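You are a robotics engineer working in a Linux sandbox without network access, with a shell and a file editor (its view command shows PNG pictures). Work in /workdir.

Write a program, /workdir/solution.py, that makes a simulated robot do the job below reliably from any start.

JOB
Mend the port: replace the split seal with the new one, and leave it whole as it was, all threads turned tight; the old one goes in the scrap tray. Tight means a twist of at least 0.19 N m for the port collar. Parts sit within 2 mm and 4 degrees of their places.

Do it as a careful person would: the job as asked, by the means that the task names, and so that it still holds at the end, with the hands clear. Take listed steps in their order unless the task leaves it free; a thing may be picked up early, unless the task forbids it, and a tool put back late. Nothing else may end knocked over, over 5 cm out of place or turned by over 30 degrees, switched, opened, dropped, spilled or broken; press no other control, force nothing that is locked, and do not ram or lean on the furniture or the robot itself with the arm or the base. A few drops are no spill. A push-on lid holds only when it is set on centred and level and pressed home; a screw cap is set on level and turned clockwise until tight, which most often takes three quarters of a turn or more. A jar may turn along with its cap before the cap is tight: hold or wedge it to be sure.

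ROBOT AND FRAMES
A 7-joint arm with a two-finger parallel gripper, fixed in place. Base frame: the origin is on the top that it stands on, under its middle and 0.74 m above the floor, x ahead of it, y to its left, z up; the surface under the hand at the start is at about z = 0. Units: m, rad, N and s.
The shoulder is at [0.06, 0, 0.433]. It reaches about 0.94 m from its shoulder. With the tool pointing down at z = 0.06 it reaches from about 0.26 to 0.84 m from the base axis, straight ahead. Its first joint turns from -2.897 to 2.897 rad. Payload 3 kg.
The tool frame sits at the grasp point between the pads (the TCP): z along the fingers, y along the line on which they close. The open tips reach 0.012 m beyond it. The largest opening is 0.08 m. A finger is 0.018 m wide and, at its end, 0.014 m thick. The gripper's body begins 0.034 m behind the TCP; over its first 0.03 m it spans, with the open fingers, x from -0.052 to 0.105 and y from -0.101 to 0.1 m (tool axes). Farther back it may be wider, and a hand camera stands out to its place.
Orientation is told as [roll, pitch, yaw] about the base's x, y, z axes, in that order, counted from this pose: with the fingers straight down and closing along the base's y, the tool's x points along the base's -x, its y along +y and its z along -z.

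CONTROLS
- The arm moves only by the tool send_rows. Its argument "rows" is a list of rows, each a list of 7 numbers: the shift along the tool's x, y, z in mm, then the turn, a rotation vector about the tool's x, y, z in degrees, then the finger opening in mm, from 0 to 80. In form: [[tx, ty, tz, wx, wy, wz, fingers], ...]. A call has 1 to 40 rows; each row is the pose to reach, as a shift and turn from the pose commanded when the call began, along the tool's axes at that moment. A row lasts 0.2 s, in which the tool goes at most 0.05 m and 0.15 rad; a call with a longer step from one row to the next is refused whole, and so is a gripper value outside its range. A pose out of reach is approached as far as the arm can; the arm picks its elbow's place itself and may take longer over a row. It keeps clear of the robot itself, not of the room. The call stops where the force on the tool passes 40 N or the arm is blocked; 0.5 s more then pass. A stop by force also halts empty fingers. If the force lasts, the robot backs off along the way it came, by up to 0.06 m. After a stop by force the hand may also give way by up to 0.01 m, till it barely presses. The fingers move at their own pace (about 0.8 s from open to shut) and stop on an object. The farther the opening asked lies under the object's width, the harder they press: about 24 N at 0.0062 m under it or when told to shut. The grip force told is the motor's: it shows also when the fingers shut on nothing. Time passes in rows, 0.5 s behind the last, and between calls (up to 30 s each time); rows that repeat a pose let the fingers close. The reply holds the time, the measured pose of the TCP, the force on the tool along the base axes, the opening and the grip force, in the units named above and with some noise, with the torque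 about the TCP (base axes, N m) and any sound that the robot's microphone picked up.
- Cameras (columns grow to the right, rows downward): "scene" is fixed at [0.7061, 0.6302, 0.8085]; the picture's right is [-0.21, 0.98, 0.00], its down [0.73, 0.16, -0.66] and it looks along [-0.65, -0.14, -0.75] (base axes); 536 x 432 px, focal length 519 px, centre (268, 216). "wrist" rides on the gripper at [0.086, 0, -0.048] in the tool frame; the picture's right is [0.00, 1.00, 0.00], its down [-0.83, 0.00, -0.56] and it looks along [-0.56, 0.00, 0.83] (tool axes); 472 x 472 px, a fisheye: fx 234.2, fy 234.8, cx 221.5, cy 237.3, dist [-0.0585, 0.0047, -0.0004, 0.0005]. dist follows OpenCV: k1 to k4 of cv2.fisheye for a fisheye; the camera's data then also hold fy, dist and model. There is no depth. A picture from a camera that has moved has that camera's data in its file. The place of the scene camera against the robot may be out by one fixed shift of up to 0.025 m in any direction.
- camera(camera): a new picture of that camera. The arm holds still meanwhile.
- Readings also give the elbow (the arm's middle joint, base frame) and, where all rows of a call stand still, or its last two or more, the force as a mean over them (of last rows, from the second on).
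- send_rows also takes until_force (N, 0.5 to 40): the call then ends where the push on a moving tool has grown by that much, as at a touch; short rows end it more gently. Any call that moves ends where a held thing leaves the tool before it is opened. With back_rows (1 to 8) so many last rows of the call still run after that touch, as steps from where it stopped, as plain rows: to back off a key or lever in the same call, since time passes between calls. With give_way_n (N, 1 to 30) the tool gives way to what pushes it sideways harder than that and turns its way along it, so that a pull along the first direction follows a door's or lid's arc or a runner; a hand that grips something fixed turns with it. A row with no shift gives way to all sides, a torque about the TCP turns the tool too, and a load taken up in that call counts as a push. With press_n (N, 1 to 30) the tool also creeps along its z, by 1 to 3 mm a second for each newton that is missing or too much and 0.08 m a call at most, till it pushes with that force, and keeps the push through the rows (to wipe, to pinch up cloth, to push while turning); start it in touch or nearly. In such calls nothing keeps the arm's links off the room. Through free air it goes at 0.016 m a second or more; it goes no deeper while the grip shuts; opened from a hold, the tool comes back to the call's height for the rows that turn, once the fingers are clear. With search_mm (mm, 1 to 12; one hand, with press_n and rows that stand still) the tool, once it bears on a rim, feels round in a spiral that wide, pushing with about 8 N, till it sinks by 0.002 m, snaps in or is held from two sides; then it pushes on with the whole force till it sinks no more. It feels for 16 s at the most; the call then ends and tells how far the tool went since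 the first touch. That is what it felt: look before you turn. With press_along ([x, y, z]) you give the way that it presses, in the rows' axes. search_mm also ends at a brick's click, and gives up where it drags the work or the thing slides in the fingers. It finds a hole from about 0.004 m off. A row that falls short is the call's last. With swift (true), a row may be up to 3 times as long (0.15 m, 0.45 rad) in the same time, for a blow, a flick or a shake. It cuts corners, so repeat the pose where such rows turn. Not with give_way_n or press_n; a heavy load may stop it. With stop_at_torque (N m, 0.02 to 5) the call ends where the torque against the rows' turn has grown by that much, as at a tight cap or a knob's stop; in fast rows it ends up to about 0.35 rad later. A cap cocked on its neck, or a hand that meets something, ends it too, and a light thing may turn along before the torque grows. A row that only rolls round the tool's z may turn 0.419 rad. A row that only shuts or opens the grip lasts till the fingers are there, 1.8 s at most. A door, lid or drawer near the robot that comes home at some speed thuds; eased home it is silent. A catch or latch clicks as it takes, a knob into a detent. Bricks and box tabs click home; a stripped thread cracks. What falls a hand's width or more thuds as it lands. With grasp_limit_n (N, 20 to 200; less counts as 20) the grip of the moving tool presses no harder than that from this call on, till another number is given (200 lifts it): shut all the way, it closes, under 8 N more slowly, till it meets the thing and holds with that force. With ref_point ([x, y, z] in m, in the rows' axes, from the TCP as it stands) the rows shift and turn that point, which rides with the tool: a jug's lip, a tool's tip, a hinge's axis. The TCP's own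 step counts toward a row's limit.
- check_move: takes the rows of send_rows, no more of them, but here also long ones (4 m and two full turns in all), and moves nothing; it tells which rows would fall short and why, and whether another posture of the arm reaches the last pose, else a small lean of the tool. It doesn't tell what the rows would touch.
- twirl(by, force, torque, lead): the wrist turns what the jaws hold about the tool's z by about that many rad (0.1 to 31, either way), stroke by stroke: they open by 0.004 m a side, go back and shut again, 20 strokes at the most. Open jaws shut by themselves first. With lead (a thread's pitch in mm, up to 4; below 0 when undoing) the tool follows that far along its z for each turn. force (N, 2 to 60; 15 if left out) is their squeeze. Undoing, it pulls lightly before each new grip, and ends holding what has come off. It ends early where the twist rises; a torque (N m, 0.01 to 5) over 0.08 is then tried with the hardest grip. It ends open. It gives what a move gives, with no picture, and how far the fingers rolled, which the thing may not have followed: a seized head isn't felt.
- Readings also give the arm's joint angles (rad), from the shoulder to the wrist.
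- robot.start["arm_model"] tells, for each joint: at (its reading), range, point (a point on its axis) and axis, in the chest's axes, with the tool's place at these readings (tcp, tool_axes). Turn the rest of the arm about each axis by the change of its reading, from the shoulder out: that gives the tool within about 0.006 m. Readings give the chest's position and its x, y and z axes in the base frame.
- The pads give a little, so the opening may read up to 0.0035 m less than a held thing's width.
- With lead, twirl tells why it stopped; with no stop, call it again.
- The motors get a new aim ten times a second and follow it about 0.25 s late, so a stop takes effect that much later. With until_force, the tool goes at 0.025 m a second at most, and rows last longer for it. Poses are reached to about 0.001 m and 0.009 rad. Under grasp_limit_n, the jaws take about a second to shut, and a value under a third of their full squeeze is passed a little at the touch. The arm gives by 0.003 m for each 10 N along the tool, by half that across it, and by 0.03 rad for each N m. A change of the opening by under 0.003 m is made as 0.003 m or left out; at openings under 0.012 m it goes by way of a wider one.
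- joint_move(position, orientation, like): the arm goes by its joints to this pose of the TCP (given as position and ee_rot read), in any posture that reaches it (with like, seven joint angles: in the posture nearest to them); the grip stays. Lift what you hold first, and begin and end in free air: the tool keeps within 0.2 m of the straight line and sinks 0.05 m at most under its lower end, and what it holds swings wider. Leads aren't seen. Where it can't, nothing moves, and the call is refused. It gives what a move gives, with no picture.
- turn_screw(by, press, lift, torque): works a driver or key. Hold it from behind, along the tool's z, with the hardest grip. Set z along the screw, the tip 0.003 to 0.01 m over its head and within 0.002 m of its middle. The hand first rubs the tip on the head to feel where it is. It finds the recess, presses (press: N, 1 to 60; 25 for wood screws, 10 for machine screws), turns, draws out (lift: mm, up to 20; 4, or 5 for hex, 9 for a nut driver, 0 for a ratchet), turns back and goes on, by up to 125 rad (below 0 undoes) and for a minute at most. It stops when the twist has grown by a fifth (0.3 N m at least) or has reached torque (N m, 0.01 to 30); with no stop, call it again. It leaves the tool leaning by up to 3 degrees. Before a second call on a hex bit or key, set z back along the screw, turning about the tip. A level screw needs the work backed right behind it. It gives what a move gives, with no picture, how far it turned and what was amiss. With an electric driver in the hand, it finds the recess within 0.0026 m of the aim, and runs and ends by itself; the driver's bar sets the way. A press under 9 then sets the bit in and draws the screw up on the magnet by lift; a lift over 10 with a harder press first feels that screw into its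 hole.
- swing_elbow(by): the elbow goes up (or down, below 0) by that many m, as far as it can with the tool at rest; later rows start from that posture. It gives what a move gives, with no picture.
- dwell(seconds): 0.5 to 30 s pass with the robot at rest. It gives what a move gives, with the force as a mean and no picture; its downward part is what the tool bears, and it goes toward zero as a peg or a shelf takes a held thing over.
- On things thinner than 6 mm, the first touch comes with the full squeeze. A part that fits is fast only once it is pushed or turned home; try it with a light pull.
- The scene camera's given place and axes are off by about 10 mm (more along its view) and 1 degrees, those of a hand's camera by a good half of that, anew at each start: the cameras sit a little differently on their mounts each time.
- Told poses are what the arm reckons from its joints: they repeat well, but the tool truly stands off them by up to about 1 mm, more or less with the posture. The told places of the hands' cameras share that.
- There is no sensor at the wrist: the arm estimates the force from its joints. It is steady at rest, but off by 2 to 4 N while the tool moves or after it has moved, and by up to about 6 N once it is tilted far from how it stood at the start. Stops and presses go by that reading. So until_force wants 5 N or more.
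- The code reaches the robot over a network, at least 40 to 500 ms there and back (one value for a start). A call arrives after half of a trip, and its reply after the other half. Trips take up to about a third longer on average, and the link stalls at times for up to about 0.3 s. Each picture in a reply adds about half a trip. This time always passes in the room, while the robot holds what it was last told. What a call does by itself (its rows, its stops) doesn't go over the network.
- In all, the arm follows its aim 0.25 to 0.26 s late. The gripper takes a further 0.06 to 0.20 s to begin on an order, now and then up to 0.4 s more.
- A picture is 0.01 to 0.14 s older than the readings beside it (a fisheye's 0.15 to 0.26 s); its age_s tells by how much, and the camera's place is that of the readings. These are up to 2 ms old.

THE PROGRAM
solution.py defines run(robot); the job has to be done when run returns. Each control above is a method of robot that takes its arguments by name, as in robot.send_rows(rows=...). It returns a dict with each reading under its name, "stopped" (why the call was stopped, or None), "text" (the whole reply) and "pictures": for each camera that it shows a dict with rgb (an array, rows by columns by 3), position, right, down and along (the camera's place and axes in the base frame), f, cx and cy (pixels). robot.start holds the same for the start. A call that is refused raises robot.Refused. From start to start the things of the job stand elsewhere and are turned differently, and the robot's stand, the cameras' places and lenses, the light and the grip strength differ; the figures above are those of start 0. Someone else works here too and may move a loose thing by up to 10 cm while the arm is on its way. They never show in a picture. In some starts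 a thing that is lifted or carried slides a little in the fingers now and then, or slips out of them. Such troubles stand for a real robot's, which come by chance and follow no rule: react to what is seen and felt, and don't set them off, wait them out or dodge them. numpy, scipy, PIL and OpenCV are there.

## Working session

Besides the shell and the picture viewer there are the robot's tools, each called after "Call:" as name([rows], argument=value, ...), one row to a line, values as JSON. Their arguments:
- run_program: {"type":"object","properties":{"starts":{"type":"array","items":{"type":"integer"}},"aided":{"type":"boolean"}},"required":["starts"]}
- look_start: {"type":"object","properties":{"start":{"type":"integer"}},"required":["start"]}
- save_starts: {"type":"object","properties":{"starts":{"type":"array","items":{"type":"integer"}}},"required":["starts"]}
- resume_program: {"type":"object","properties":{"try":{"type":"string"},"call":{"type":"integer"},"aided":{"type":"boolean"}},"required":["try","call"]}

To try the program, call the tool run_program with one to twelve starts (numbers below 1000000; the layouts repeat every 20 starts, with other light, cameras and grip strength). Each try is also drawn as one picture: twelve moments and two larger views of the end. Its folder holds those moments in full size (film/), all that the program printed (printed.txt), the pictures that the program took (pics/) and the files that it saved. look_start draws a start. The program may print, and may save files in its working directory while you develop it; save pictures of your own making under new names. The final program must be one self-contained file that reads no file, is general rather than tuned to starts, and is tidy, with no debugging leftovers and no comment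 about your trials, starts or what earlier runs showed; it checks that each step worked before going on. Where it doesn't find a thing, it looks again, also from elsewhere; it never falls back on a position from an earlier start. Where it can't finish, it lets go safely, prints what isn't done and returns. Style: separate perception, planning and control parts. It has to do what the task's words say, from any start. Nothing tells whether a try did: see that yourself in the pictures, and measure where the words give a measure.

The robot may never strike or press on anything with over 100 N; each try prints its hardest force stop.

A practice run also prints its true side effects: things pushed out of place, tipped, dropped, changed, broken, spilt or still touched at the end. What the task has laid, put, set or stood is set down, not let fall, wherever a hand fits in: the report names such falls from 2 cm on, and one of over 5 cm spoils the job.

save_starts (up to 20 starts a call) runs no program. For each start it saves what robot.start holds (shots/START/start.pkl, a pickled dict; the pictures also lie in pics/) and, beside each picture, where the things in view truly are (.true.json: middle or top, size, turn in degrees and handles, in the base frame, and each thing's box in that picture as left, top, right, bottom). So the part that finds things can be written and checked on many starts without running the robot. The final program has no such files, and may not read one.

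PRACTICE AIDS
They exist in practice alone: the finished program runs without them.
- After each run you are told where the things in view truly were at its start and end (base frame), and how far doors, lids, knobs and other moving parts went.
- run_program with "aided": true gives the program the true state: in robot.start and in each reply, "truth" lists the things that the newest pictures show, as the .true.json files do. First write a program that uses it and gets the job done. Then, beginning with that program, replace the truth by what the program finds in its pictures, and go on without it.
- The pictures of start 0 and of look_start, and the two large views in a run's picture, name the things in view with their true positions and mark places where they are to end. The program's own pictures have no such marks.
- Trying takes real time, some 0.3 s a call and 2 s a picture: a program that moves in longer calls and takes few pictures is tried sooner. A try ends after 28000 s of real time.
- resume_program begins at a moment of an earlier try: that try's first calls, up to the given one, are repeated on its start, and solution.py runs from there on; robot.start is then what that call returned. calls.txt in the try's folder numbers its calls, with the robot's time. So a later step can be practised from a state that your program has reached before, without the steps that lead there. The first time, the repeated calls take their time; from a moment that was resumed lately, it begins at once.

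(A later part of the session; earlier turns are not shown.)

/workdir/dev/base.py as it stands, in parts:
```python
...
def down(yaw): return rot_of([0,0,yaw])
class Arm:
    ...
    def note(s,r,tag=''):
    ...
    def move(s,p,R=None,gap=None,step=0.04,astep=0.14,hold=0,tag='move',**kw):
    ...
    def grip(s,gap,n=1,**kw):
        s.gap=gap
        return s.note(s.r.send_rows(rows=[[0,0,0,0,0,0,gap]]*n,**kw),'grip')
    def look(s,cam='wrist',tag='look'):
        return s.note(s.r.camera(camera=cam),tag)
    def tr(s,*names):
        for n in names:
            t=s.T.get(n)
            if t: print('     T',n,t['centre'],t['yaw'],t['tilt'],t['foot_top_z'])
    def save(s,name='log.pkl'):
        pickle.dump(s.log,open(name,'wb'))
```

View /workdir/dev/v.png

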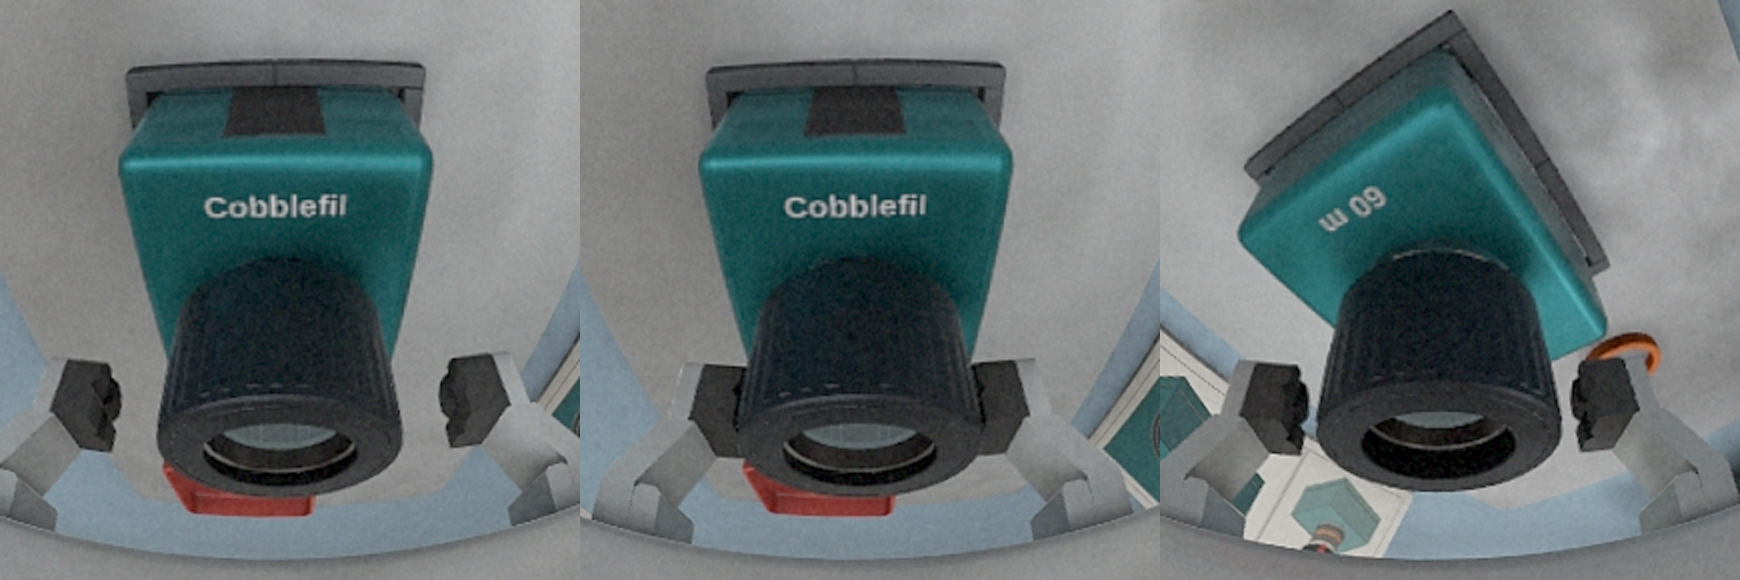

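View /workdir/runs/005_start4/film.png

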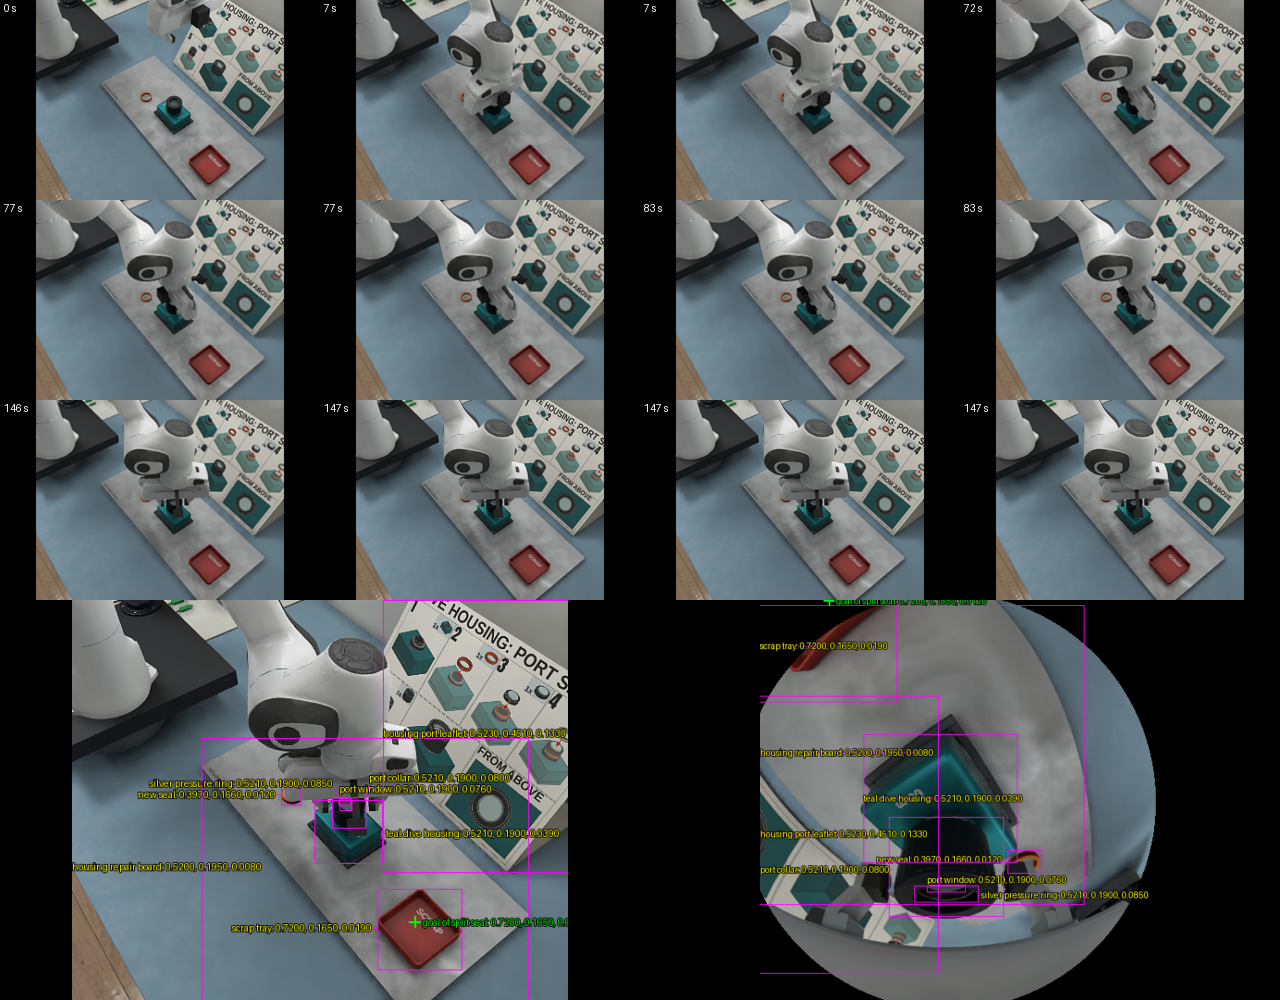

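```bash
cd /workdir; cat runs/005_start4/calls.txt | tail -5; cat > dev/e4.py <<'E'
def run(robot):
    a=Arm(robot)
    try:
        c=np.array(a.T['port collar']['centre']); c[2]=0
        z=0.085
        a.move(c+[0,0,0.125],down(-0.5)); a.move(c+[0,0,z],down(-0.5),step=0.01,gap=65)
        for k in range(10):
            a.grip(0,grasp_limit_n=30)
            n=8
            a.note(robot.send_rows(rows=[[0,0,-0.75*j/n,0,0,-180*j/n,0] for j in range(1,n+1)],stop_at_torque=1.0),'undo')
            z+=0.00075
            if k>=4:
                p=a.p
                a.move(p+[0,0,0.003],hold=2,tag='pull'); a.look(); a.tr('port collar','teal dive housing')
                if a.T['teal dive housing']['foot_top_z'][0]<0.0085: break
                a.move(p,hold=2)
            a.grip(65)
            a.note(robot.send_rows(rows=[[0,0,0,0,0,180*j/n,65] for j in range(1,n+1)]),'back')
    finally:
        a.save()
E
cat dev/base.py dev/e4.py > solution.py
```

```text
17 81.7 s camera
18 83.4 s send_rows
19 145.9 s twirl
20 146.2 s camera
21 146.8 s camera
```

Call:
run_program(starts=[4], aided=true)

```text
start 4: the program ran to its end; ended at 58 s after 29 calls; force stops 0; side effects: port collar is still touched; picture: runs/006_start4/film.png
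truly, at the start (base frame, m): new seal middle [0.397, 0.166, 0.012], turned 123.0 degrees; port window middle [0.52, 0.19, 0.076], turned 0.0 degrees; silver pressure ring middle [0.52, 0.19, 0.085], turned 0.0 degrees; port collar middle [0.52, 0.19, 0.076], turned 0.0 degrees; scrap tray top [0.72, 0.165, 0.012], turned 0.0 degrees; teal dive housing middle [0.52, 0.19, 0.039], turned 0.0 degrees; housing repair board middle [0.52, 0.195, 0.008], turned 0.0 degrees; housing port leaflet middle [0.523, 0.451, 0.133], turned -1.0 degrees; scrap tray middle [0.72, 0.165, 0.019], turned 0.0 degrees
truly, at the end (base frame, m): new seal middle [0.397, 0.166, 0.012], turned 123.0 degrees; port window middle [0.52, 0.19, 0.076], turned 1.0 degrees; silver pressure ring middle [0.52, 0.19, 0.085], turned 1.0 degrees; port collar middle [0.52, 0.19, 0.083], turned 1.0 degrees; scrap tray top [0.72, 0.165, 0.012], turned 0.0 degrees; teal dive housing middle [0.52, 0.19, 0.039], turned 1.0 degrees; housing repair board middle [0.52, 0.195, 0.008], turned 0.0 degrees; scrap tray middle [0.72, 0.165, 0.019], turned 0.0 degrees; housing port leaflet middle [0.523, 0.451, 0.133], turned -1.0 degrees
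7, 0.1905, 0.0879] r=[0.0, -0.002, -0.497] F=[-0.4, 1.5, 0.2] M=[-0.23, -0.19, 0.01] gap=0.0505 gf=26.0 stop=None q7=0.871
     | mean force: [-0.22, 1.78, 0.34]
undo       t=34.1 p=[0.5201, 0.1902, 0.0887] r=[0.0, 0.0, 2.644] F=[-0.2, -0.8, 0.3] M=[0.04, -0.11, -0.06] gap=0.0505 gf=25.8 stop=None q7=-1.613
grip       t=35.6 p=[0.5201, 0.1903, 0.0886] r=[0.0, 0.0, 2.644] F=[-0.3, -0.5, 0.3] M=[0.02, -0.12, -0.02] gap=0.0645 gf=0.0 stop=None q7=-1.613
     | mean force: [-0.2, -0.6, 0.35]
back       t=38.4 p=[0.5201, 0.1899, 0.0888] r=[-0.002, 0.0, -0.504] F=[0.2, 1.0, 0.2] M=[-0.12, 0.01, 0.03] gap=0.0645 gf=0.1 stop=None q7=0.864
grip       t=40.6 p=[0.5203, 0.1901, 0.089] r=[-0.002, 0.0, -0.501] F=[0.5, 0.9, 0.1] M=[-0.1, 0.01, 0.01] gap=0.0505 gf=26.6 stop=None q7=0.862
     | mean force: [0.41, 0.92, 0.07]
undo       t=43.1 p=[0.5199, 0.1904, 0.0897] r=[-0.002, 0.0, 2.649] F=[-0.6, 1.2, 0.9] M=[-0.17, 0.21, -0.03] gap=0.0505 gf=26.2 stop=None q7=-1.609
pull       t=44.6 p=[0.5198, 0.1904, 0.0911] r=[-0.002, 0.002, 2.641] F=[1.3, 0.3, -4.3] M=[-0.1, 0.19, -0.15] gap=0.0505 gf=27.1 stop=None q7=-1.604
     | mean force: [1.44, 0.41, -4.37]
look pic 1 ['taken']
     T port collar [0.52, 0.19, 0.081] -179.0 0 [0.063, 0.098]
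     T teal dive housing [0.52, 0.19, 0.04] 0.0 0 [0.009, 0.07]
move       t=46.8 p=[0.5198, 0.1901, 0.0898] r=[-0.002, 0.002, 2.641] F=[1.1, 0.0, -3.6] M=[-0.06, 0.12, -0.07] gap=0.0505 gf=26.5 stop=None q7=-1.6
     | mean force: [0.99, -0.13, -3.39]
grip       t=48.5 p=[0.5199, 0.1901, 0.0898] r=[-0.002, 0.002, 2.641] F=[1.1, 0.1, 0.9] M=[-0.07, 0.12, -0.07] gap=0.0645 gf=0.1 stop=None q7=-1.6
     | mean force: [0.91, -0.04, 0.74]
back       t=51.0 p=[0.5196, 0.1897, 0.0913] r=[0.005, 0.003, -0.512] F=[2.3, 1.6, -0.3] M=[-0.23, 0.29, -0.03] gap=0.0645 gf=0.2 stop=None q7=0.88
grip       t=52.7 p=[0.5202, 0.1899, 0.0912] r=[0.004, 0.002, -0.503] F=[2.0, -0.1, -0.3] M=[-0.02, 0.23, -0.06] gap=0.0500 gf=28.6 stop=None q7=0.874
     | mean force: [2.0, -0.1, -0.29]
undo       t=55.2 p=[0.5201, 0.1903, 0.0921] r=[0.004, 0.004, 2.644] F=[1.5, 1.0, 1.1] M=[-0.13, 0.17, 0.05] gap=0.0500 gf=28.5 stop=None q7=-1.611
pull       t=56.7 p=[0.5198, 0.1904, 0.0948] r=[0.003, 0.003, 2.641] F=[1.2, 1.0, -0.6] M=[-0.13, 0.09, 0.0] gap=0.0500 gf=28.4 stop=None q7=-1.613
     | mean force: [1.09, 0.77, -0.51]
look pic 2 ['taken']
     T port collar [0.52, 0.19, 0.083] 1.0 0 [0.065, 0.1]
     T teal dive housing [0.52, 0.19, 0.039] 1.0 0 [0.008, 0.069]
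```

```bash
cd /workdir; cat > dev/e5.py <<'E'
NAMES=['port collar','silver pressure ring','port window','split seal','new seal','teal dive housing']
def run(robot):
    a=Arm(robot); a.gap=0
    try:
        c=np.array([0.52,0.19,0]); Z=np.array([0,0,1.])
        a.move(a.p+[0,0,0.05],step=0.005,tag='lift'); a.look(); a.tr(*NAMES)
        a.move(c+0.15*Z,down(1.0)); a.move(c+0.15*Z,down(0.0)); a.look()
        def setdown(q,z,gap):
            a.move(q+0.15*Z,down(0)); a.move(q+(z+0.01)*Z,down(0)); a.look()
            a.move(q+(z-0.004)*Z,down(0),step=0.001,until_force=5,tag='touch')
            a.grip(gap); a.move(q+0.06*Z,down(0),step=0.01); a.look(); a.move(q+0.15*Z,down(0)); a.tr(*NAMES)
        setdown(np.array([0.62,0.10,0]),0.035,70)
        for name,zb,q in [('silver pressure ring',0.081,[0.42,0.10,0]),('port window',0.072,[0.34,0.10,0]),('split seal',0.064,[0.34,0.24,0])]:
            a.move(c+0.15*Z,down(0)); a.look()
            a.move(c+0.115*Z,down(0),gap=55); a.look()
            a.move(c+(zb+0.0135)*Z,down(0),step=0.005); a.move(c+(zb+0.0135)*Z,down(0)); a.look()
            a.grip(0,grasp_limit_n=20); a.look()
            a.move(a.p+[0,0,0.003],hold=2,tag='pull'); a.look(); a.tr(*NAMES)
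            a.move(c+0.13*Z,down(0),step=0.005); a.look(); a.tr(*NAMES)
            a.move(c+0.15*Z,down(0))
            setdown(np.array(q),0.008+0.0135,55)
        a.move(c+0.15*Z,down(0)); a.look()
        a.move(c+0.10*Z,down(0)); a.look()
        a.move(c+[-0.05,0,0.25],down(0)); a.look(); a.look('scene')
    finally:
        a.save()
E
cat dev/base.py dev/e5.py > solution.py; tail -3 runs/006_start4/calls.txt
```

```text
27 55.2 s send_rows
28 56.7 s send_rows
29 57.1 s camera
```

Call:
resume_program(try="006_start4", call=28, aided=true)

```text
start 4: the program ran to its end; ended at 178 s after 86 calls; force stops 0; side effects: none; picture: runs/007_start4/film.png
truly, at the start (base frame, m): new seal middle [0.397, 0.166, 0.012], turned 123.0 degrees; port window middle [0.52, 0.19, 0.076], turned 0.0 degrees; silver pressure ring middle [0.52, 0.19, 0.085], turned 0.0 degrees; port collar middle [0.52, 0.19, 0.076], turned 0.0 degrees; scrap tray top [0.72, 0.165, 0.012], turned 0.0 degrees; teal dive housing middle [0.52, 0.19, 0.039], turned 0.0 degrees; housing repair board middle [0.52, 0.195, 0.008], turned 0.0 degrees; housing port leaflet middle [0.523, 0.451, 0.133], turned -1.0 degrees; scrap tray middle [0.72, 0.165, 0.019], turned 0.0 degrees
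truly, at the end (base frame, m): new seal middle [0.397, 0.166, 0.012], turned 123.0 degrees; port window middle [0.341, 0.099, 0.015], turned 5.0 degrees; silver pressure ring middle [0.42, 0.1, 0.012], turned 8.0 degrees; port collar middle [0.62, 0.1, 0.026], turned -150.0 degrees; split seal middle [0.309, 0.012, 0.004], turned -114.0 degrees; scrap tray top [0.72, 0.165, 0.012], turned 0.0 degrees; teal dive housing middle [0.52, 0.19, 0.039], turned 1.0 degrees; housing repair board middle [0.52, 0.195, 0.008], turned 0.0 degrees; housing port leaflet middle [0.523, 0.451, 0.133], turned -1.0 degrees; scrap tray middle [0.72, 0.165, 0.019], turned 0.0 degrees
.004, 0.044]
     T new seal [0.397, 0.166, 0.012] 123.0 0 [0.008, 0.016]
     T teal dive housing [0.52, 0.19, 0.039] 1.0 0 [0.008, 0.069]
move       t=157.0 p=[0.5195, 0.1895, 0.1505] r=[0.003, 0.002, 0.002] F=[-0.2, 1.2, -0.9] M=[-0.13, -0.08, -0.12] gap=0.0000 gf=13.1 stop=None q7=0.557
move       t=159.0 p=[0.3402, 0.2404, 0.1494] r=[-0.002, -0.007, 0.0] F=[1.3, 0.9, 0.3] M=[-0.09, 0.07, -0.05] gap=0.0000 gf=13.4 stop=None q7=0.941
move       t=160.5 p=[0.3397, 0.24, 0.0311] r=[-0.003, 0.004, -0.001] F=[0.6, -0.8, -0.9] M=[0.05, 0.1, 0.04] gap=0.0000 gf=13.5 stop=None q7=1.054
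look pic 26 ['taken']
touch      t=164.8 p=[0.3397, 0.2399, 0.0203] r=[-0.003, 0.002, -0.001] F=[0.2, -0.3, -0.1] M=[-0.06, 0.02, -0.03] gap=0.0000 gf=13.9 stop=stopped in row 14: the force on the tool changed by as much as was asked; the commanded pose now lies on the row's line, as far along as the tool got q7=1.054
     | stopped in row 14: the force on the tool changed by as much as was asked; the commanded pose now lies on the row's line, as far along as the tool got
grip       t=166.5 p=[0.3397, 0.2398, 0.0203] r=[0.002, -0.002, -0.002] F=[-0.4, 0.8, -0.4] M=[-0.15, -0.03, 0.02] gap=0.0551 gf=0.0 stop=None q7=1.052
     | mean force: [-0.14, 0.53, -0.07]
move       t=168.3 p=[0.3402, 0.2397, 0.0597] r=[0.002, -0.002, -0.002] F=[1.8, 0.8, -0.8] M=[-0.17, 0.14, -0.13] gap=0.0551 gf=0.0 stop=None q7=1.042
look pic 27 ['taken']
move       t=170.4 p=[0.3408, 0.2403, 0.1504] r=[-0.005, 0.002, 0.007] F=[1.0, 1.3, -0.2] M=[-0.15, -0.04, -0.15] gap=0.0551 gf=0.0 stop=None q7=0.925
     T port collar [0.62, 0.1, 0.026] -150.0 0 [0.008, 0.043]
     T silver pressure ring [0.42, 0.1, 0.012] 8.0 0 [0.008, 0.016]
     T port window [0.341, 0.099, 0.015] 5.0 0 [0.008, 0.022]
     T split seal [0.309, 0.012, 0.004] -114.0 180 [0.0, 0.008]
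     T new seal [0.397, 0.166, 0.012] 123.0 0 [0.008, 0.016]
     T teal dive housing [0.52, 0.19, 0.039] 1.0 0 [0.008, 0.069]
move       t=172.4 p=[0.5195, 0.1895, 0.1488] r=[0.002, 0.004, -0.005] F=[-0.6, 1.1, -1.1] M=[-0.23, -0.05, -0.02] gap=0.0551 gf=0.0 stop=None q7=0.56
look pic 28 ['taken']
move       t=174.3 p=[0.5196, 0.1903, 0.1002] r=[0.0, 0.002, 0.003] F=[-0.1, -0.7, 0.2] M=[0.03, -0.05, 0.01] gap=0.0551 gf=0.0 stop=None q7=0.62
look pic 29 ['taken']
move       t=176.5 p=[0.4698, 0.1893, 0.2496] r=[0.002, -0.002, 0.002] F=[0.4, 1.2, -0.8] M=[-0.18, 0.12, -0.05] gap=0.0551 gf=0.0 stop=None q7=0.454
look pic 30 ['taken']
look pic 31 ['taken']
```

```bash
cd /workdir; ls runs; grep -v "mean force" runs/007_start4/printed.txt | grep -v "new seal" | sed 's/stop=None//; s/M=\[[^]]*\]//; s/r=\[[^]]*\]//' | cut -c1-130 | awk 'NR<=140' | grep -E "pull|touch|grip|T |lift|look" | cut -c1-125 | grep -v "| stopped" | head -120
```

```text
002_start4
003_start4
004_start4
005_start4
006_start4
007_start4
lift       t=59.6 p=[0.5203, 0.1898, 0.1451]  F=[1.5, 1.4, -1.3]  gap=0.0500 gf=28.8  q7=-1.709
look pic 0 ['taken']
     T port collar [0.521, 0.189, 0.133] 1.0 0 [0.115, 0.15]
     T silver pressure ring [0.52, 0.19, 0.085] 1.0 0 [0.081, 0.089]
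     T port window [0.52, 0.19, 0.076] 1.0 0 [0.069, 0.083]
     T split seal [0.52, 0.19, 0.068] 1.0 0 [0.064, 0.072]
     T teal dive housing [0.52, 0.19, 0.039] 1.0 0 [0.008, 0.069]
look pic 1 ['taken']
look pic 2 ['taken']
touch      t=73.3 p=[0.6199, 0.1002, 0.0375]  F=[1.4, -0.1, 0.1]  gap=0.0500 gf=28.5 stop=stopped in row 11: the force on the
grip       t=74.7 p=[0.6199, 0.1003, 0.0375]  F=[1.6, 0.1, -0.3]  gap=0.0701 gf=0.0  q7=0.328
look pic 3 ['taken']
     T port collar [0.62, 0.1, 0.026] -150.0 0 [0.008, 0.043]
     T silver pressure ring [0.52, 0.19, 0.085] 1.0 0 [0.081, 0.089]
     T port window [0.52, 0.19, 0.076] 1.0 0 [0.069, 0.083]
     T split seal [0.52, 0.19, 0.068] 1.0 0 [0.064, 0.072]
     T teal dive housing [0.52, 0.19, 0.039] 1.0 0 [0.008, 0.069]
look pic 4 ['taken']
look pic 5 ['taken']
look pic 6 ['taken']
grip       t=88.4 p=[0.52, 0.1902, 0.0941]  F=[0.1, -0.5, -0.8]  gap=0.0390 gf=17.1  q7=0.56
look pic 7 ['taken']
pull       t=90.5 p=[0.5199, 0.1901, 0.0974]  F=[1.3, 0.1, -1.5]  gap=0.0390 gf=17.0  q7=0.559
look pic 8 ['taken']
     T port collar [0.62, 0.1, 0.026] -150.0 0 [0.008, 0.043]
     T silver pressure ring [0.52, 0.19, 0.088] 1.0 0 [0.084, 0.092]
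     T port window [0.52, 0.19, 0.077] 1.0 0 [0.07, 0.084]
     T split seal [0.52, 0.19, 0.068] 1.0 0 [0.064, 0.072]
     T teal dive housing [0.52, 0.19, 0.039] 1.0 0 [0.008, 0.069]
look pic 9 ['taken']
     T port collar [0.62, 0.1, 0.026] -150.0 0 [0.008, 0.043]
     T silver pressure ring [0.521, 0.189, 0.121] 1.0 0 [0.117, 0.125]
     T port window [0.52, 0.19, 0.077] 1.0 0 [0.07, 0.084]
     T split seal [0.52, 0.19, 0.068] 1.0 0 [0.064, 0.072]
     T teal dive housing [0.52, 0.19, 0.039] 1.0 0 [0.008, 0.069]
look pic 10 ['taken']
touch      t=103.2 p=[0.4198, 0.1005, 0.0213]  F=[-0.6, 1.5, -0.5]  gap=0.0385 gf=20.5 stop=stopped in row 14: the force on t
grip       t=104.5 p=[0.4199, 0.1004, 0.0212]  F=[-0.7, 1.5, -0.4]  gap=0.0555 gf=0.0  q7=0.494
look pic 11 ['taken']
     T port collar [0.62, 0.1, 0.026] -150.0 0 [0.008, 0.043]
     T silver pressure ring [0.42, 0.1, 0.012] 8.0 0 [0.008, 0.016]
     T port window [0.52, 0.19, 0.077] 1.0 0 [0.07, 0.084]
     T split seal [0.52, 0.19, 0.068] 1.0 0 [0.064, 0.072]
     T teal dive housing [0.52, 0.19, 0.039] 1.0 0 [0.008, 0.069]
look pic 12 ['taken']
look pic 13 ['taken']
look pic 14 ['taken']
grip       t=118.2 p=[0.5199, 0.19, 0.0853]  F=[1.6, -0.1, 0.9]  gap=0.0394 gf=17.0  q7=0.571
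look pic 15 ['taken']
pull       t=120.3 p=[0.5198, 0.1899, 0.0882]  F=[1.3, -0.1, -2.1]  gap=0.0394 gf=17.2  q7=0.569
look pic 16 ['taken']
     T port collar [0.62, 0.1, 0.026] -150.0 0 [0.008, 0.043]
     T silver pressure ring [0.42, 0.1, 0.012] 8.0 0 [0.008, 0.016]
     T port window [0.52, 0.19, 0.079] 1.0 0 [0.072, 0.086]
     T split seal [0.52, 0.19, 0.068] 1.0 0 [0.064, 0.072]
     T teal dive housing [0.52, 0.19, 0.039] 1.0 0 [0.008, 0.069]
look pic 17 ['taken']
     T port collar [0.62, 0.1, 0.026] -150.0 0 [0.008, 0.043]
     T silver pressure ring [0.42, 0.1, 0.012] 8.0 0 [0.008, 0.016]
     T port window [0.52, 0.189, 0.121] 1.0 0 [0.114, 0.128]
     T split seal [0.52, 0.19, 0.068] 1.0 0 [0.064, 0.072]
     T teal dive housing [0.52, 0.19, 0.039] 1.0 0 [0.008, 0.069]
look pic 18 ['taken']
touch      t=133.1 p=[0.3405, 0.0996, 0.0242]  F=[0.9, 0.3, 0.1]  gap=0.0390 gf=21.3 stop=stopped in row 9: the force on the 
grip       t=134.3 p=[0.3406, 0.0996, 0.0242]  F=[1.1, 0.4, -0.4]  gap=0.0551 gf=0.1  q7=0.625
look pic 19 ['taken']
     T port collar [0.62, 0.1, 0.026] -150.0 0 [0.008, 0.043]
     T silver pressure ring [0.42, 0.1, 0.012] 8.0 0 [0.008, 0.016]
     T port window [0.341, 0.099, 0.015] 5.0 0 [0.008, 0.022]
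     T split seal [0.52, 0.19, 0.068] 1.0 0 [0.064, 0.072]
     T teal dive housing [0.52, 0.19, 0.039] 1.0 0 [0.008, 0.069]
look pic 20 ['taken']
look pic 21 ['taken']
look pic 22 ['taken']
grip       t=149.0 p=[0.5199, 0.1897, 0.0773]  F=[0.0, 1.4, 0.9]  gap=0.0394 gf=16.9  q7=0.614
look pic 23 ['taken']
pull       t=151.6 p=[0.5199, 0.1898, 0.0797]  F=[0.5, 1.7, -3.4]  gap=0.0360 gf=20.4  q7=0.614
look pic 24 ['taken']
     T port collar [0.62, 0.1, 0.026] -150.0 0 [0.008, 0.043]
     T silver pressure ring [0.42, 0.1, 0.012] 8.0 0 [0.008, 0.016]
     T port window [0.341, 0.099, 0.015] 5.0 0 [0.008, 0.022]
     T split seal [0.52, 0.189, 0.069] 0.0 0 [0.065, 0.073]
     T teal dive housing [0.52, 0.189, 0.039] 0.0 0 [0.008, 0.069]
look pic 25 ['taken']
     T port collar [0.62, 0.1, 0.026] -150.0 0 [0.008, 0.043]
     T silver pressure ring [0.42, 0.1, 0.012] 8.0 0 [0.008, 0.016]
     T port window [0.341, 0.099, 0.015] 5.0 0 [0.008, 0.022]
     T split seal [0.348, 0.008, 0.02] 69.0 97 [-0.004, 0.044]
     T teal dive housing [0.52, 0.19, 0.039] 1.0 0 [0.008, 0.069]
look pic 26 ['taken']
touch      t=164.8 p=[0.3397, 0.2399, 0.0203]  F=[0.2, -0.3, -0.1]  gap=0.0000 gf=13.9 stop=stopped in row 14: the force on t
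grip       t=166.5 p=[0.3397, 0.2398, 0.0203]  F=[-0.4, 0.8, -0.4]  gap=0.0551 gf=0.0  q7=1.052
look pic 27 ['taken']
     T port collar [0.62, 0.1, 0.026] -150.0 0 [0.008, 0.043]
     T silver pressure ring [0.42, 0.1, 0.012] 8.0 0 [0.008, 0.016]
     T port window [0.341, 0.099, 0.015] 5.0 0 [0.008, 0.022]
     T split seal [0.309, 0.012, 0.004] -114.0 180 [0.0, 0.008]
     T teal dive housing [0.52, 0.19, 0.039] 1.0 0 [0.008, 0.069]
```

```bash
cd /workdir; cat > dev/show.py <<'E'
import sys, cv2, numpy as np, glob, pickle
# usage: show.py run idx,idx,... [scale] [crop x0,y0,x1,y1 | -] [cols] [gamma]
run=sys.argv[1]; idx=sys.argv[2].split(','); sc=float(sys.argv[3]) if len(sys.argv)>3 else 1
crop=[int(v) for v in sys.argv[4].split(',')] if len(sys.argv)>4 and sys.argv[4]!='-' else None
cols=int(sys.argv[5]) if len(sys.argv)>5 else 3
gam=float(sys.argv[6]) if len(sys.argv)>6 else 1
d=glob.glob(f'runs/{run}*')[0]
L=pickle.load(open(d+'/log.pkl','rb'))
P=[r['pictures'] for t,r in L if r.get('pictures')]
ims=[]
for i in idx:
    p=P[int(i)]; im=(p.get('wrist') or p['scene'])['rgb'][:,:,::-1].copy()
    if im.shape[:2]!=(472,472):
        im=cv2.resize(im,(472,380)); im=np.vstack([im,np.zeros((92,472,3),np.uint8)])
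    if crop: im=im[crop[1]:crop[3],crop[0]:crop[2]]
    im=cv2.resize(im,None,fx=sc,fy=sc,interpolation=cv2.INTER_CUBIC if sc>1 else cv2.INTER_AREA)
    im=(255*(im/255)**gam).astype(np.uint8)
    cv2.putText(im,str(i),(5,20),0,0.7,(0,255,255),2)
    ims.append(im)
while len(ims)%cols and len(ims)>cols: ims.append(np.zeros_like(ims[0]))
cv2.imwrite('dev/v.png',np.vstack([np.hstack(ims[r:r+cols]) for r in range(0,len(ims),cols)]))
E
python3 dev/show.py 007 5,7,9,13,15,17,21,22,23,24,29,11 2.4 130,215,310,375 4 0.75
```

```text
(no output)
```

View /workdir/dev/v.png

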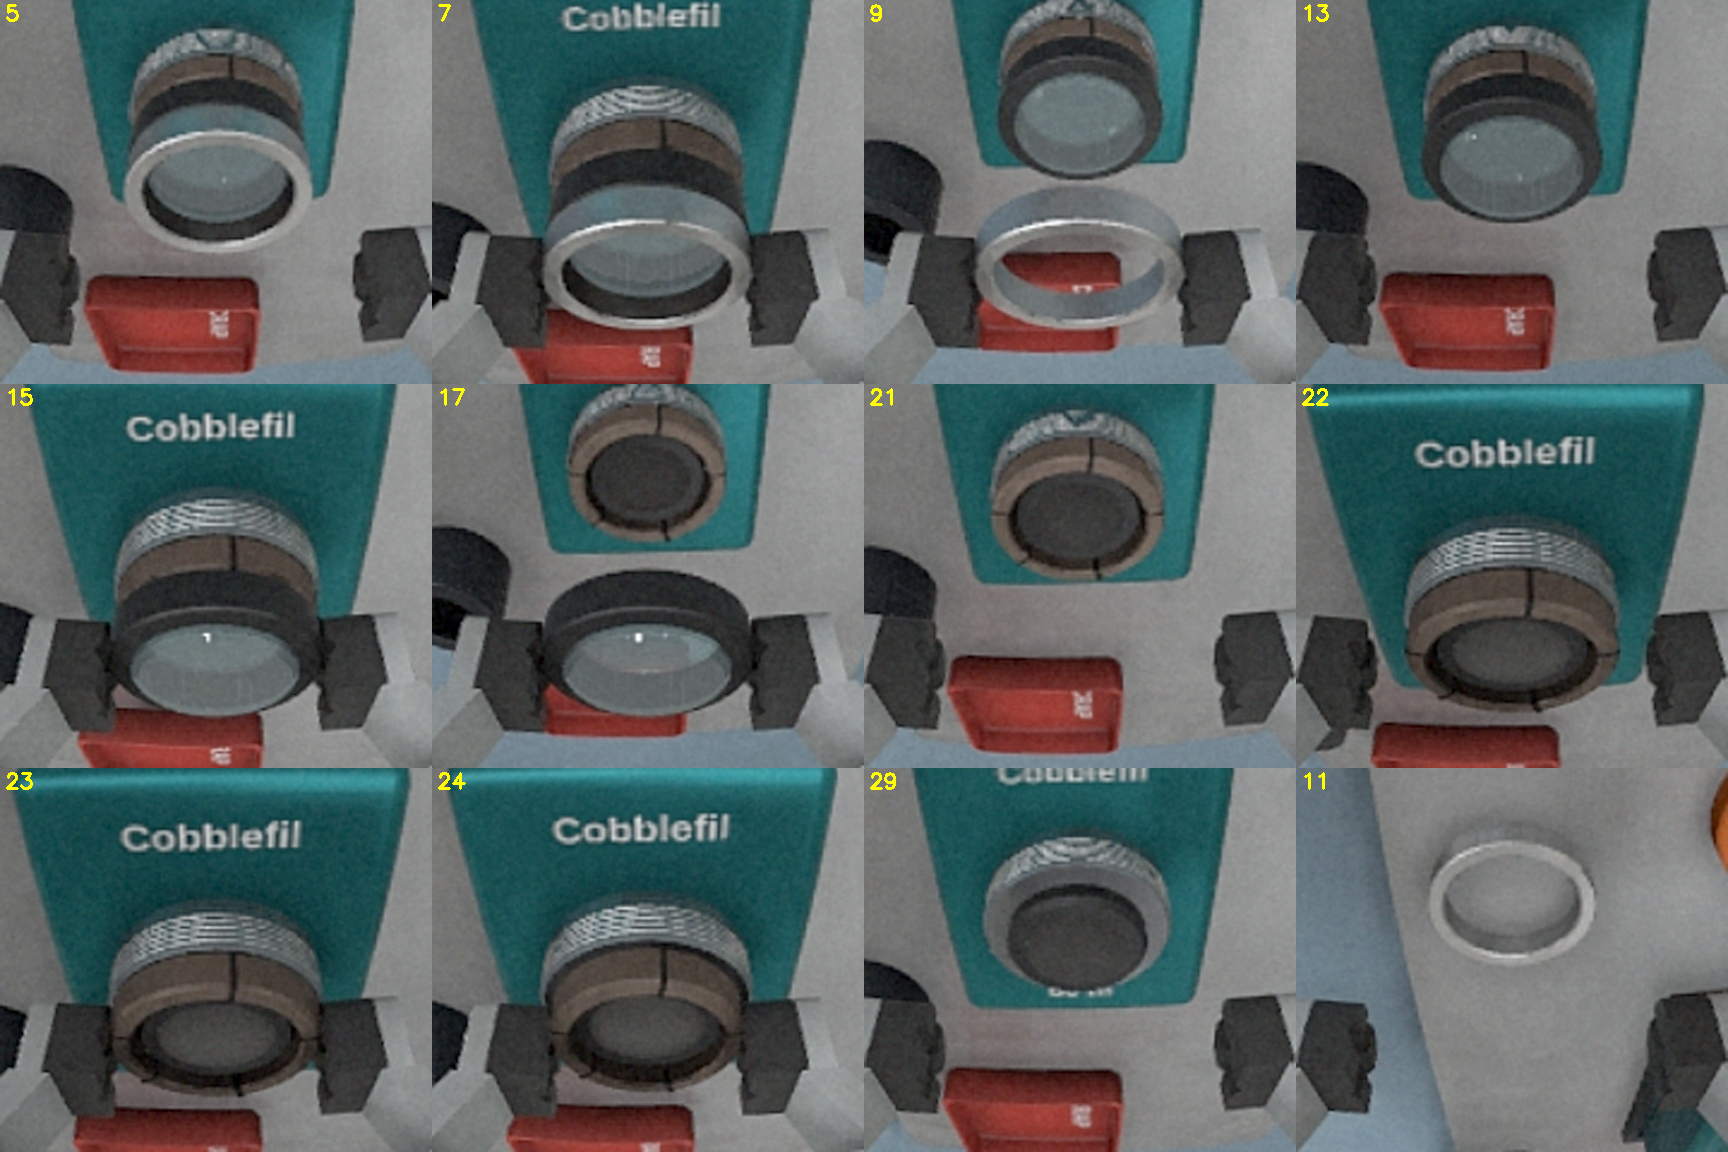

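```bash
cd /workdir; grep -n "" runs/007_start4/calls.txt | awk -F: '{print $2}' | awk '$2>143 && $2<156'; cat > dev/base.py <<'E'
import numpy as np, pickle, os, time
from scipy.spatial.transform import Rotation as Rot
R0=np.diag([-1.,1.,-1.]); Z=np.array([0,0,1.])
def rot_of(rpy): return Rot.from_euler('xyz',rpy).as_matrix()@R0
def down(yaw): return rot_of([0,0,yaw])
class Arm:
    def __init__(s,robot):
        s.r=robot; s.last=robot.start; s.log=[]
        s.gap=round(robot.start.get('finger_gap',0.08)*1000)
        s.T={}
        s.note(robot.start,'start'); s.sync()
    def sync(s): s.ap,s.aR=s.p,s.R
    def note(s,r,tag=''):
        if 'position' in r: s.last=r
        for t in r.get('truth',[]):
            if 'centre' in t: s.T[t['name']]=t
        s.log.append((tag,r))
        if 'position' not in r:
            print(tag,'pic',len([1 for t,x in s.log if x.get('pictures')])-1); return r
        if tag=='move' and not r['stopped']: return r
        f=lambda v,k,n:' '.join('%.*f'%(n,x*k) for x in v)
        ex=[l for l in r['text'].split('\n') if l.split(':')[0] not in ('time_s','position','ee_rot','contact_force','moment','finger_gap','grip_force','joint angles','elbow','chest position','chest axes',"joints allow a turn about the tool's z of",'mean force')]
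        print('%s p=%s r=%s F=%s M=%s gap=%.1f gf=%.1f %s'%(tag,f(r['position'],1000,1),f(r['ee_rot'],1,3),f(r.get('mean force',r['contact_force']),1,1),f(r['moment'],1,2),1000*r['finger_gap'],r['grip_force'],'|'.join(ex)[:s.verb]))
        return r
    verb=60
    @property
    def p(s): return np.array(s.last['position'])
    @property
    def R(s): return rot_of(s.last['ee_rot'])
    def move(s,p,R=None,gap=None,step=0.04,astep=0.14,hold=0,tag='move',**kw):
        if gap is not None: s.gap=gap
        Rc=s.aR; p=np.array(p,float)
        d=Rc.T@(p-s.ap)
        w=np.zeros(3) if R is None else Rot.from_matrix(Rc.T@R).as_rotvec()
        n=int(max(1,np.ceil(np.linalg.norm(d)/step),np.ceil(np.linalg.norm(w)/astep)))
        rows=[[*(d*1000*k/n),*(np.degrees(w)*k/n),s.gap] for k in range(1,n+1)]
        rows+=[rows[-1]]*hold
        r=s.note(s.r.send_rows(rows=[[float(x) for x in r] for r in rows],**kw),tag)
        if R is not None: s.aR=R
        if r['stopped'] or 'press_n' in kw:
            u=(p-s.ap); u=u/np.linalg.norm(u) if np.linalg.norm(u)>1e-6 else Z
            s.ap=s.ap+u*np.dot(s.p-s.ap,u)
        else: s.ap=p
        return r
    def roll(s,ang,dz=0,step=0.4,tag='roll',**kw):
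        n=int(np.ceil(abs(ang)/step))
        r=s.note(s.r.send_rows(rows=[[0,0,-dz*1000*j/n,0,0,-np.degrees(ang)*j/n,s.gap] for j in range(1,n+1)],**kw),tag)
        if r['stopped'] or 'press_n' in kw: s.ap[2]=s.p[2]; s.aR=down(s.last['ee_rot'][2])
        else: s.ap=s.ap+dz*Z; s.aR=Rot.from_rotvec(Z*ang).as_matrix()@s.aR
        return r
    def grip(s,gap,n=1,**kw):
        s.gap=gap
        return s.note(s.r.send_rows(rows=[[0,0,0,0,0,0,gap]]*n,**kw),'grip')
    def look(s,cam='wrist',tag='look'):
        return s.note(s.r.camera(camera=cam),tag)
    def tr(s,*names):
        print('     T','; '.join('%s %s y%d t%d'%(n,t['centre'],t['yaw'],t['tilt']) for n in names for t in [s.T.get(n)] if t))
    def save(s,name='log.pkl'):
        pickle.dump(s.log,open(name,'wb'))
E
cat > dev/e6.py <<'E'
def run(robot):
    a=Arm(robot)
    try:
        c=np.array([0.52,0.19,0]); a.aR=down(0); H='teal dive housing'
        for g in (40,39,38,37):
            a.move(c+0.077*Z,down(0),tag='at')
            a.grip(g,n=3); a.look()
            a.move(c+0.080*Z,hold=2,tag='pull'); a.look(); a.tr('split seal',H)
            a.move(c+0.077*Z,hold=2,tag='back')
            a.grip(48)
        a.grip(38.5,n=3)
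        a.move(c+0.10*Z,step=0.003,tag='lift'); a.look(); a.tr('split seal',H)
        a.move(c+0.10*Z+[0.2,-0.025,0],tag='carry'); a.look(); a.tr('split seal',H)
    finally:
        a.save()
E
cat dev/base.py dev/e6.py > solution.py
```

```text
90 145.3 s send_rows
91 146.3 s send_rows
92 146.8 s camera
93 149.0 s send_rows
94 149.4 s camera
95 151.6 s send_rows
96 152.0 s camera
97 155.3 s send_rows
98 155.7 s camera
```

Call:
resume_program(try="007_start4", call=91, aided=true)

```text
start 4: the program ran to its end; ended at 188 s after 33 calls; force stops 0; side effects: none; picture: runs/008_start4/film.png
truly, at the start (base frame, m): new seal middle [0.397, 0.166, 0.012], turned 123.0 degrees; port window middle [0.52, 0.19, 0.076], turned 0.0 degrees; silver pressure ring middle [0.52, 0.19, 0.085], turned 0.0 degrees; port collar middle [0.52, 0.19, 0.076], turned 0.0 degrees; scrap tray top [0.72, 0.165, 0.012], turned 0.0 degrees; teal dive housing middle [0.52, 0.19, 0.039], turned 0.0 degrees; housing repair board middle [0.52, 0.195, 0.008], turned 0.0 degrees; housing port leaflet middle [0.523, 0.451, 0.133], turned -1.0 degrees; scrap tray middle [0.72, 0.165, 0.019], turned 0.0 degrees
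truly, at the end (base frame, m): new seal middle [0.397, 0.166, 0.012], turned 123.0 degrees; port window middle [0.341, 0.099, 0.015], turned 1.0 degrees; silver pressure ring middle [0.42, 0.1, 0.012], turned 1.0 degrees; port collar middle [0.62, 0.1, 0.026], turned -150.0 degrees; split seal middle [0.52, 0.19, 0.07], turned 2.0 degrees; scrap tray top [0.72, 0.165, 0.012], turned 0.0 degrees; scrap tray middle [0.72, 0.165, 0.019], turned 0.0 degrees; teal dive housing middle [0.52, 0.19, 0.039], turned 1.0 degrees; housing repair board middle [0.52, 0.195, 0.008], turned 0.0 degrees; housing port leaflet middle [0.523, 0.451, 0.133], turned -1.0 degrees
0.19, 0.039] y1 t0
back p=519.9 190.4 77.0 r=0.000 0.003 0.002 F=0.6 2.2 -0.5 M=-0.30 0.05 -0.09 gap=40.4 gf=0.1 
grip p=520.0 190.4 76.6 r=0.000 0.003 0.002 F=1.2 1.9 -1.0 M=-0.26 0.12 0.00 gap=48.4 gf=0.1 
at p=520.0 190.4 76.6 r=0.000 0.003 0.002 F=1.4 1.6 -1.3 M=-0.25 0.12 0.00 gap=48.4 gf=0.1 
grip p=520.0 190.4 76.6 r=0.000 0.003 0.002 F=1.4 1.6 -1.3 M=-0.24 0.12 -0.01 gap=39.8 gf=4.3 
look pic 2
pull p=520.0 190.3 79.8 r=0.000 0.003 0.002 F=1.1 1.2 -1.0 M=-0.17 0.09 0.00 gap=39.0 gf=1.5 stopped in row 3: the held thing left the tool; the commande
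look pic 3
     T split seal [0.52, 0.19, 0.069] y1 t0; teal dive housing [0.52, 0.19, 0.039] y1 t0
back p=520.2 190.3 77.1 r=0.000 0.003 0.002 F=1.9 1.6 1.4 M=-0.20 0.16 0.01 gap=39.3 gf=2.6 
grip p=520.2 190.3 77.0 r=0.000 0.003 0.002 F=1.9 1.6 0.2 M=-0.21 0.17 0.03 gap=48.3 gf=0.1 
at p=520.2 190.3 77.1 r=0.000 0.003 0.002 F=1.8 1.6 -0.1 M=-0.21 0.17 0.02 gap=48.3 gf=0.1 
grip p=520.2 190.3 77.0 r=0.000 0.003 0.002 F=1.9 1.5 -0.0 M=-0.19 0.18 0.00 gap=38.3 gf=2.2 
look pic 4
pull p=520.4 190.2 80.3 r=0.000 0.003 0.002 F=1.4 1.4 -1.8 M=-0.23 0.11 0.03 gap=38.0 gf=0.0 
look pic 5
     T split seal [0.52, 0.19, 0.07] y1 t0; teal dive housing [0.52, 0.19, 0.039] y1 t0
back p=520.3 190.3 77.2 r=0.000 0.003 0.002 F=1.1 0.6 -0.6 M=-0.11 0.10 -0.01 gap=38.4 gf=0.5 
grip p=520.2 190.2 77.0 r=0.000 0.003 0.002 F=1.1 0.5 -1.1 M=-0.11 0.10 -0.02 gap=47.5 gf=0.1 
at p=520.2 190.3 77.1 r=0.000 0.003 0.002 F=1.0 0.5 -1.2 M=-0.11 0.11 -0.02 gap=47.5 gf=0.0 
grip p=520.2 190.3 77.0 r=0.000 0.003 0.002 F=1.0 0.6 -1.1 M=-0.12 0.10 0.01 gap=37.0 gf=11.2 
look pic 6
pull p=520.2 190.2 78.8 r=0.000 0.003 0.002 F=0.0 0.7 -6.1 M=-0.12 0.00 -0.08 gap=36.9 gf=10.3 
look pic 7
     T split seal [0.52, 0.19, 0.07] y1 t0; teal dive housing [0.52, 0.19, 0.039] y1 t0
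back p=520.4 190.3 78.9 r=0.000 0.002 0.002 F=-1.8 0.3 1.6 M=-0.20 0.07 -0.07 gap=36.7 gf=9.2 
grip p=520.5 190.3 78.8 r=-0.002 0.003 0.002 F=0.4 1.0 -2.5 M=-0.15 0.04 -0.08 gap=47.9 gf=0.0 
grip p=520.4 190.4 78.7 r=-0.002 0.003 0.002 F=0.5 1.1 -2.4 M=-0.17 0.05 -0.07 gap=37.7 gf=3.0 
lift p=520.2 190.4 100.4 r=-0.002 0.003 0.002 F=0.3 1.4 -1.0 M=-0.15 0.06 -0.14 gap=37.0 gf=0.1 
look pic 8
     T split seal [0.52, 0.19, 0.07] y2 t6; teal dive housing [0.52, 0.19, 0.039] y1 t0
carry p=720.2 165.3 98.9 r=-0.002 0.007 0.002 F=1.0 -0.8 -0.2 M=-0.09 0.09 -0.06 gap=37.0 gf=0.0 
look pic 9
     T split seal [0.52, 0.19, 0.07] y2 t6; teal dive housing [0.52, 0.19, 0.039] y1 t0
```

```bash
cd /workdir; head -12 runs/008_start4/printed.txt | cut -c1-150; python3 dev/show.py 008 0,2,3,4,5,6,7,8 2.6 140,245,300,375 4 0.7
```

```text
start p=519.6 189.0 76.7 r=0.000 0.003 0.002 F=-0.3 0.8 0.2 M=-0.12 -0.01 0.14 gap=55.4 gf=0.1 
at p=519.8 190.7 76.5 r=0.000 0.003 0.002 F=1.1 0.0 1.4 M=-0.07 0.10 0.02 gap=55.4 gf=0.1 
grip p=519.8 190.4 76.5 r=0.000 0.003 0.002 F=1.2 -0.3 1.3 M=-0.14 0.13 -0.02 gap=40.5 gf=0.6 
look pic 0
pull p=519.8 190.6 79.9 r=0.000 0.003 0.002 F=0.7 1.3 -0.4 M=-0.19 0.03 -0.13 gap=40.4 gf=0.0 
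look pic 1
     T split seal [0.52, 0.19, 0.068] y1 t0; teal dive housing [0.52, 0.19, 0.039] y1 t0
back p=519.9 190.4 77.0 r=0.000 0.003 0.002 F=0.6 2.2 -0.5 M=-0.30 0.05 -0.09 gap=40.4 gf=0.1 
grip p=520.0 190.4 76.6 r=0.000 0.003 0.002 F=1.2 1.9 -1.0 M=-0.26 0.12 0.00 gap=48.4 gf=0.1 
at p=520.0 190.4 76.6 r=0.000 0.003 0.002 F=1.4 1.6 -1.3 M=-0.25 0.12 0.00 gap=48.4 gf=0.1 
grip p=520.0 190.4 76.6 r=0.000 0.003 0.002 F=1.4 1.6 -1.3 M=-0.24 0.12 -0.01 gap=39.8 gf=4.3 
look pic 2
```

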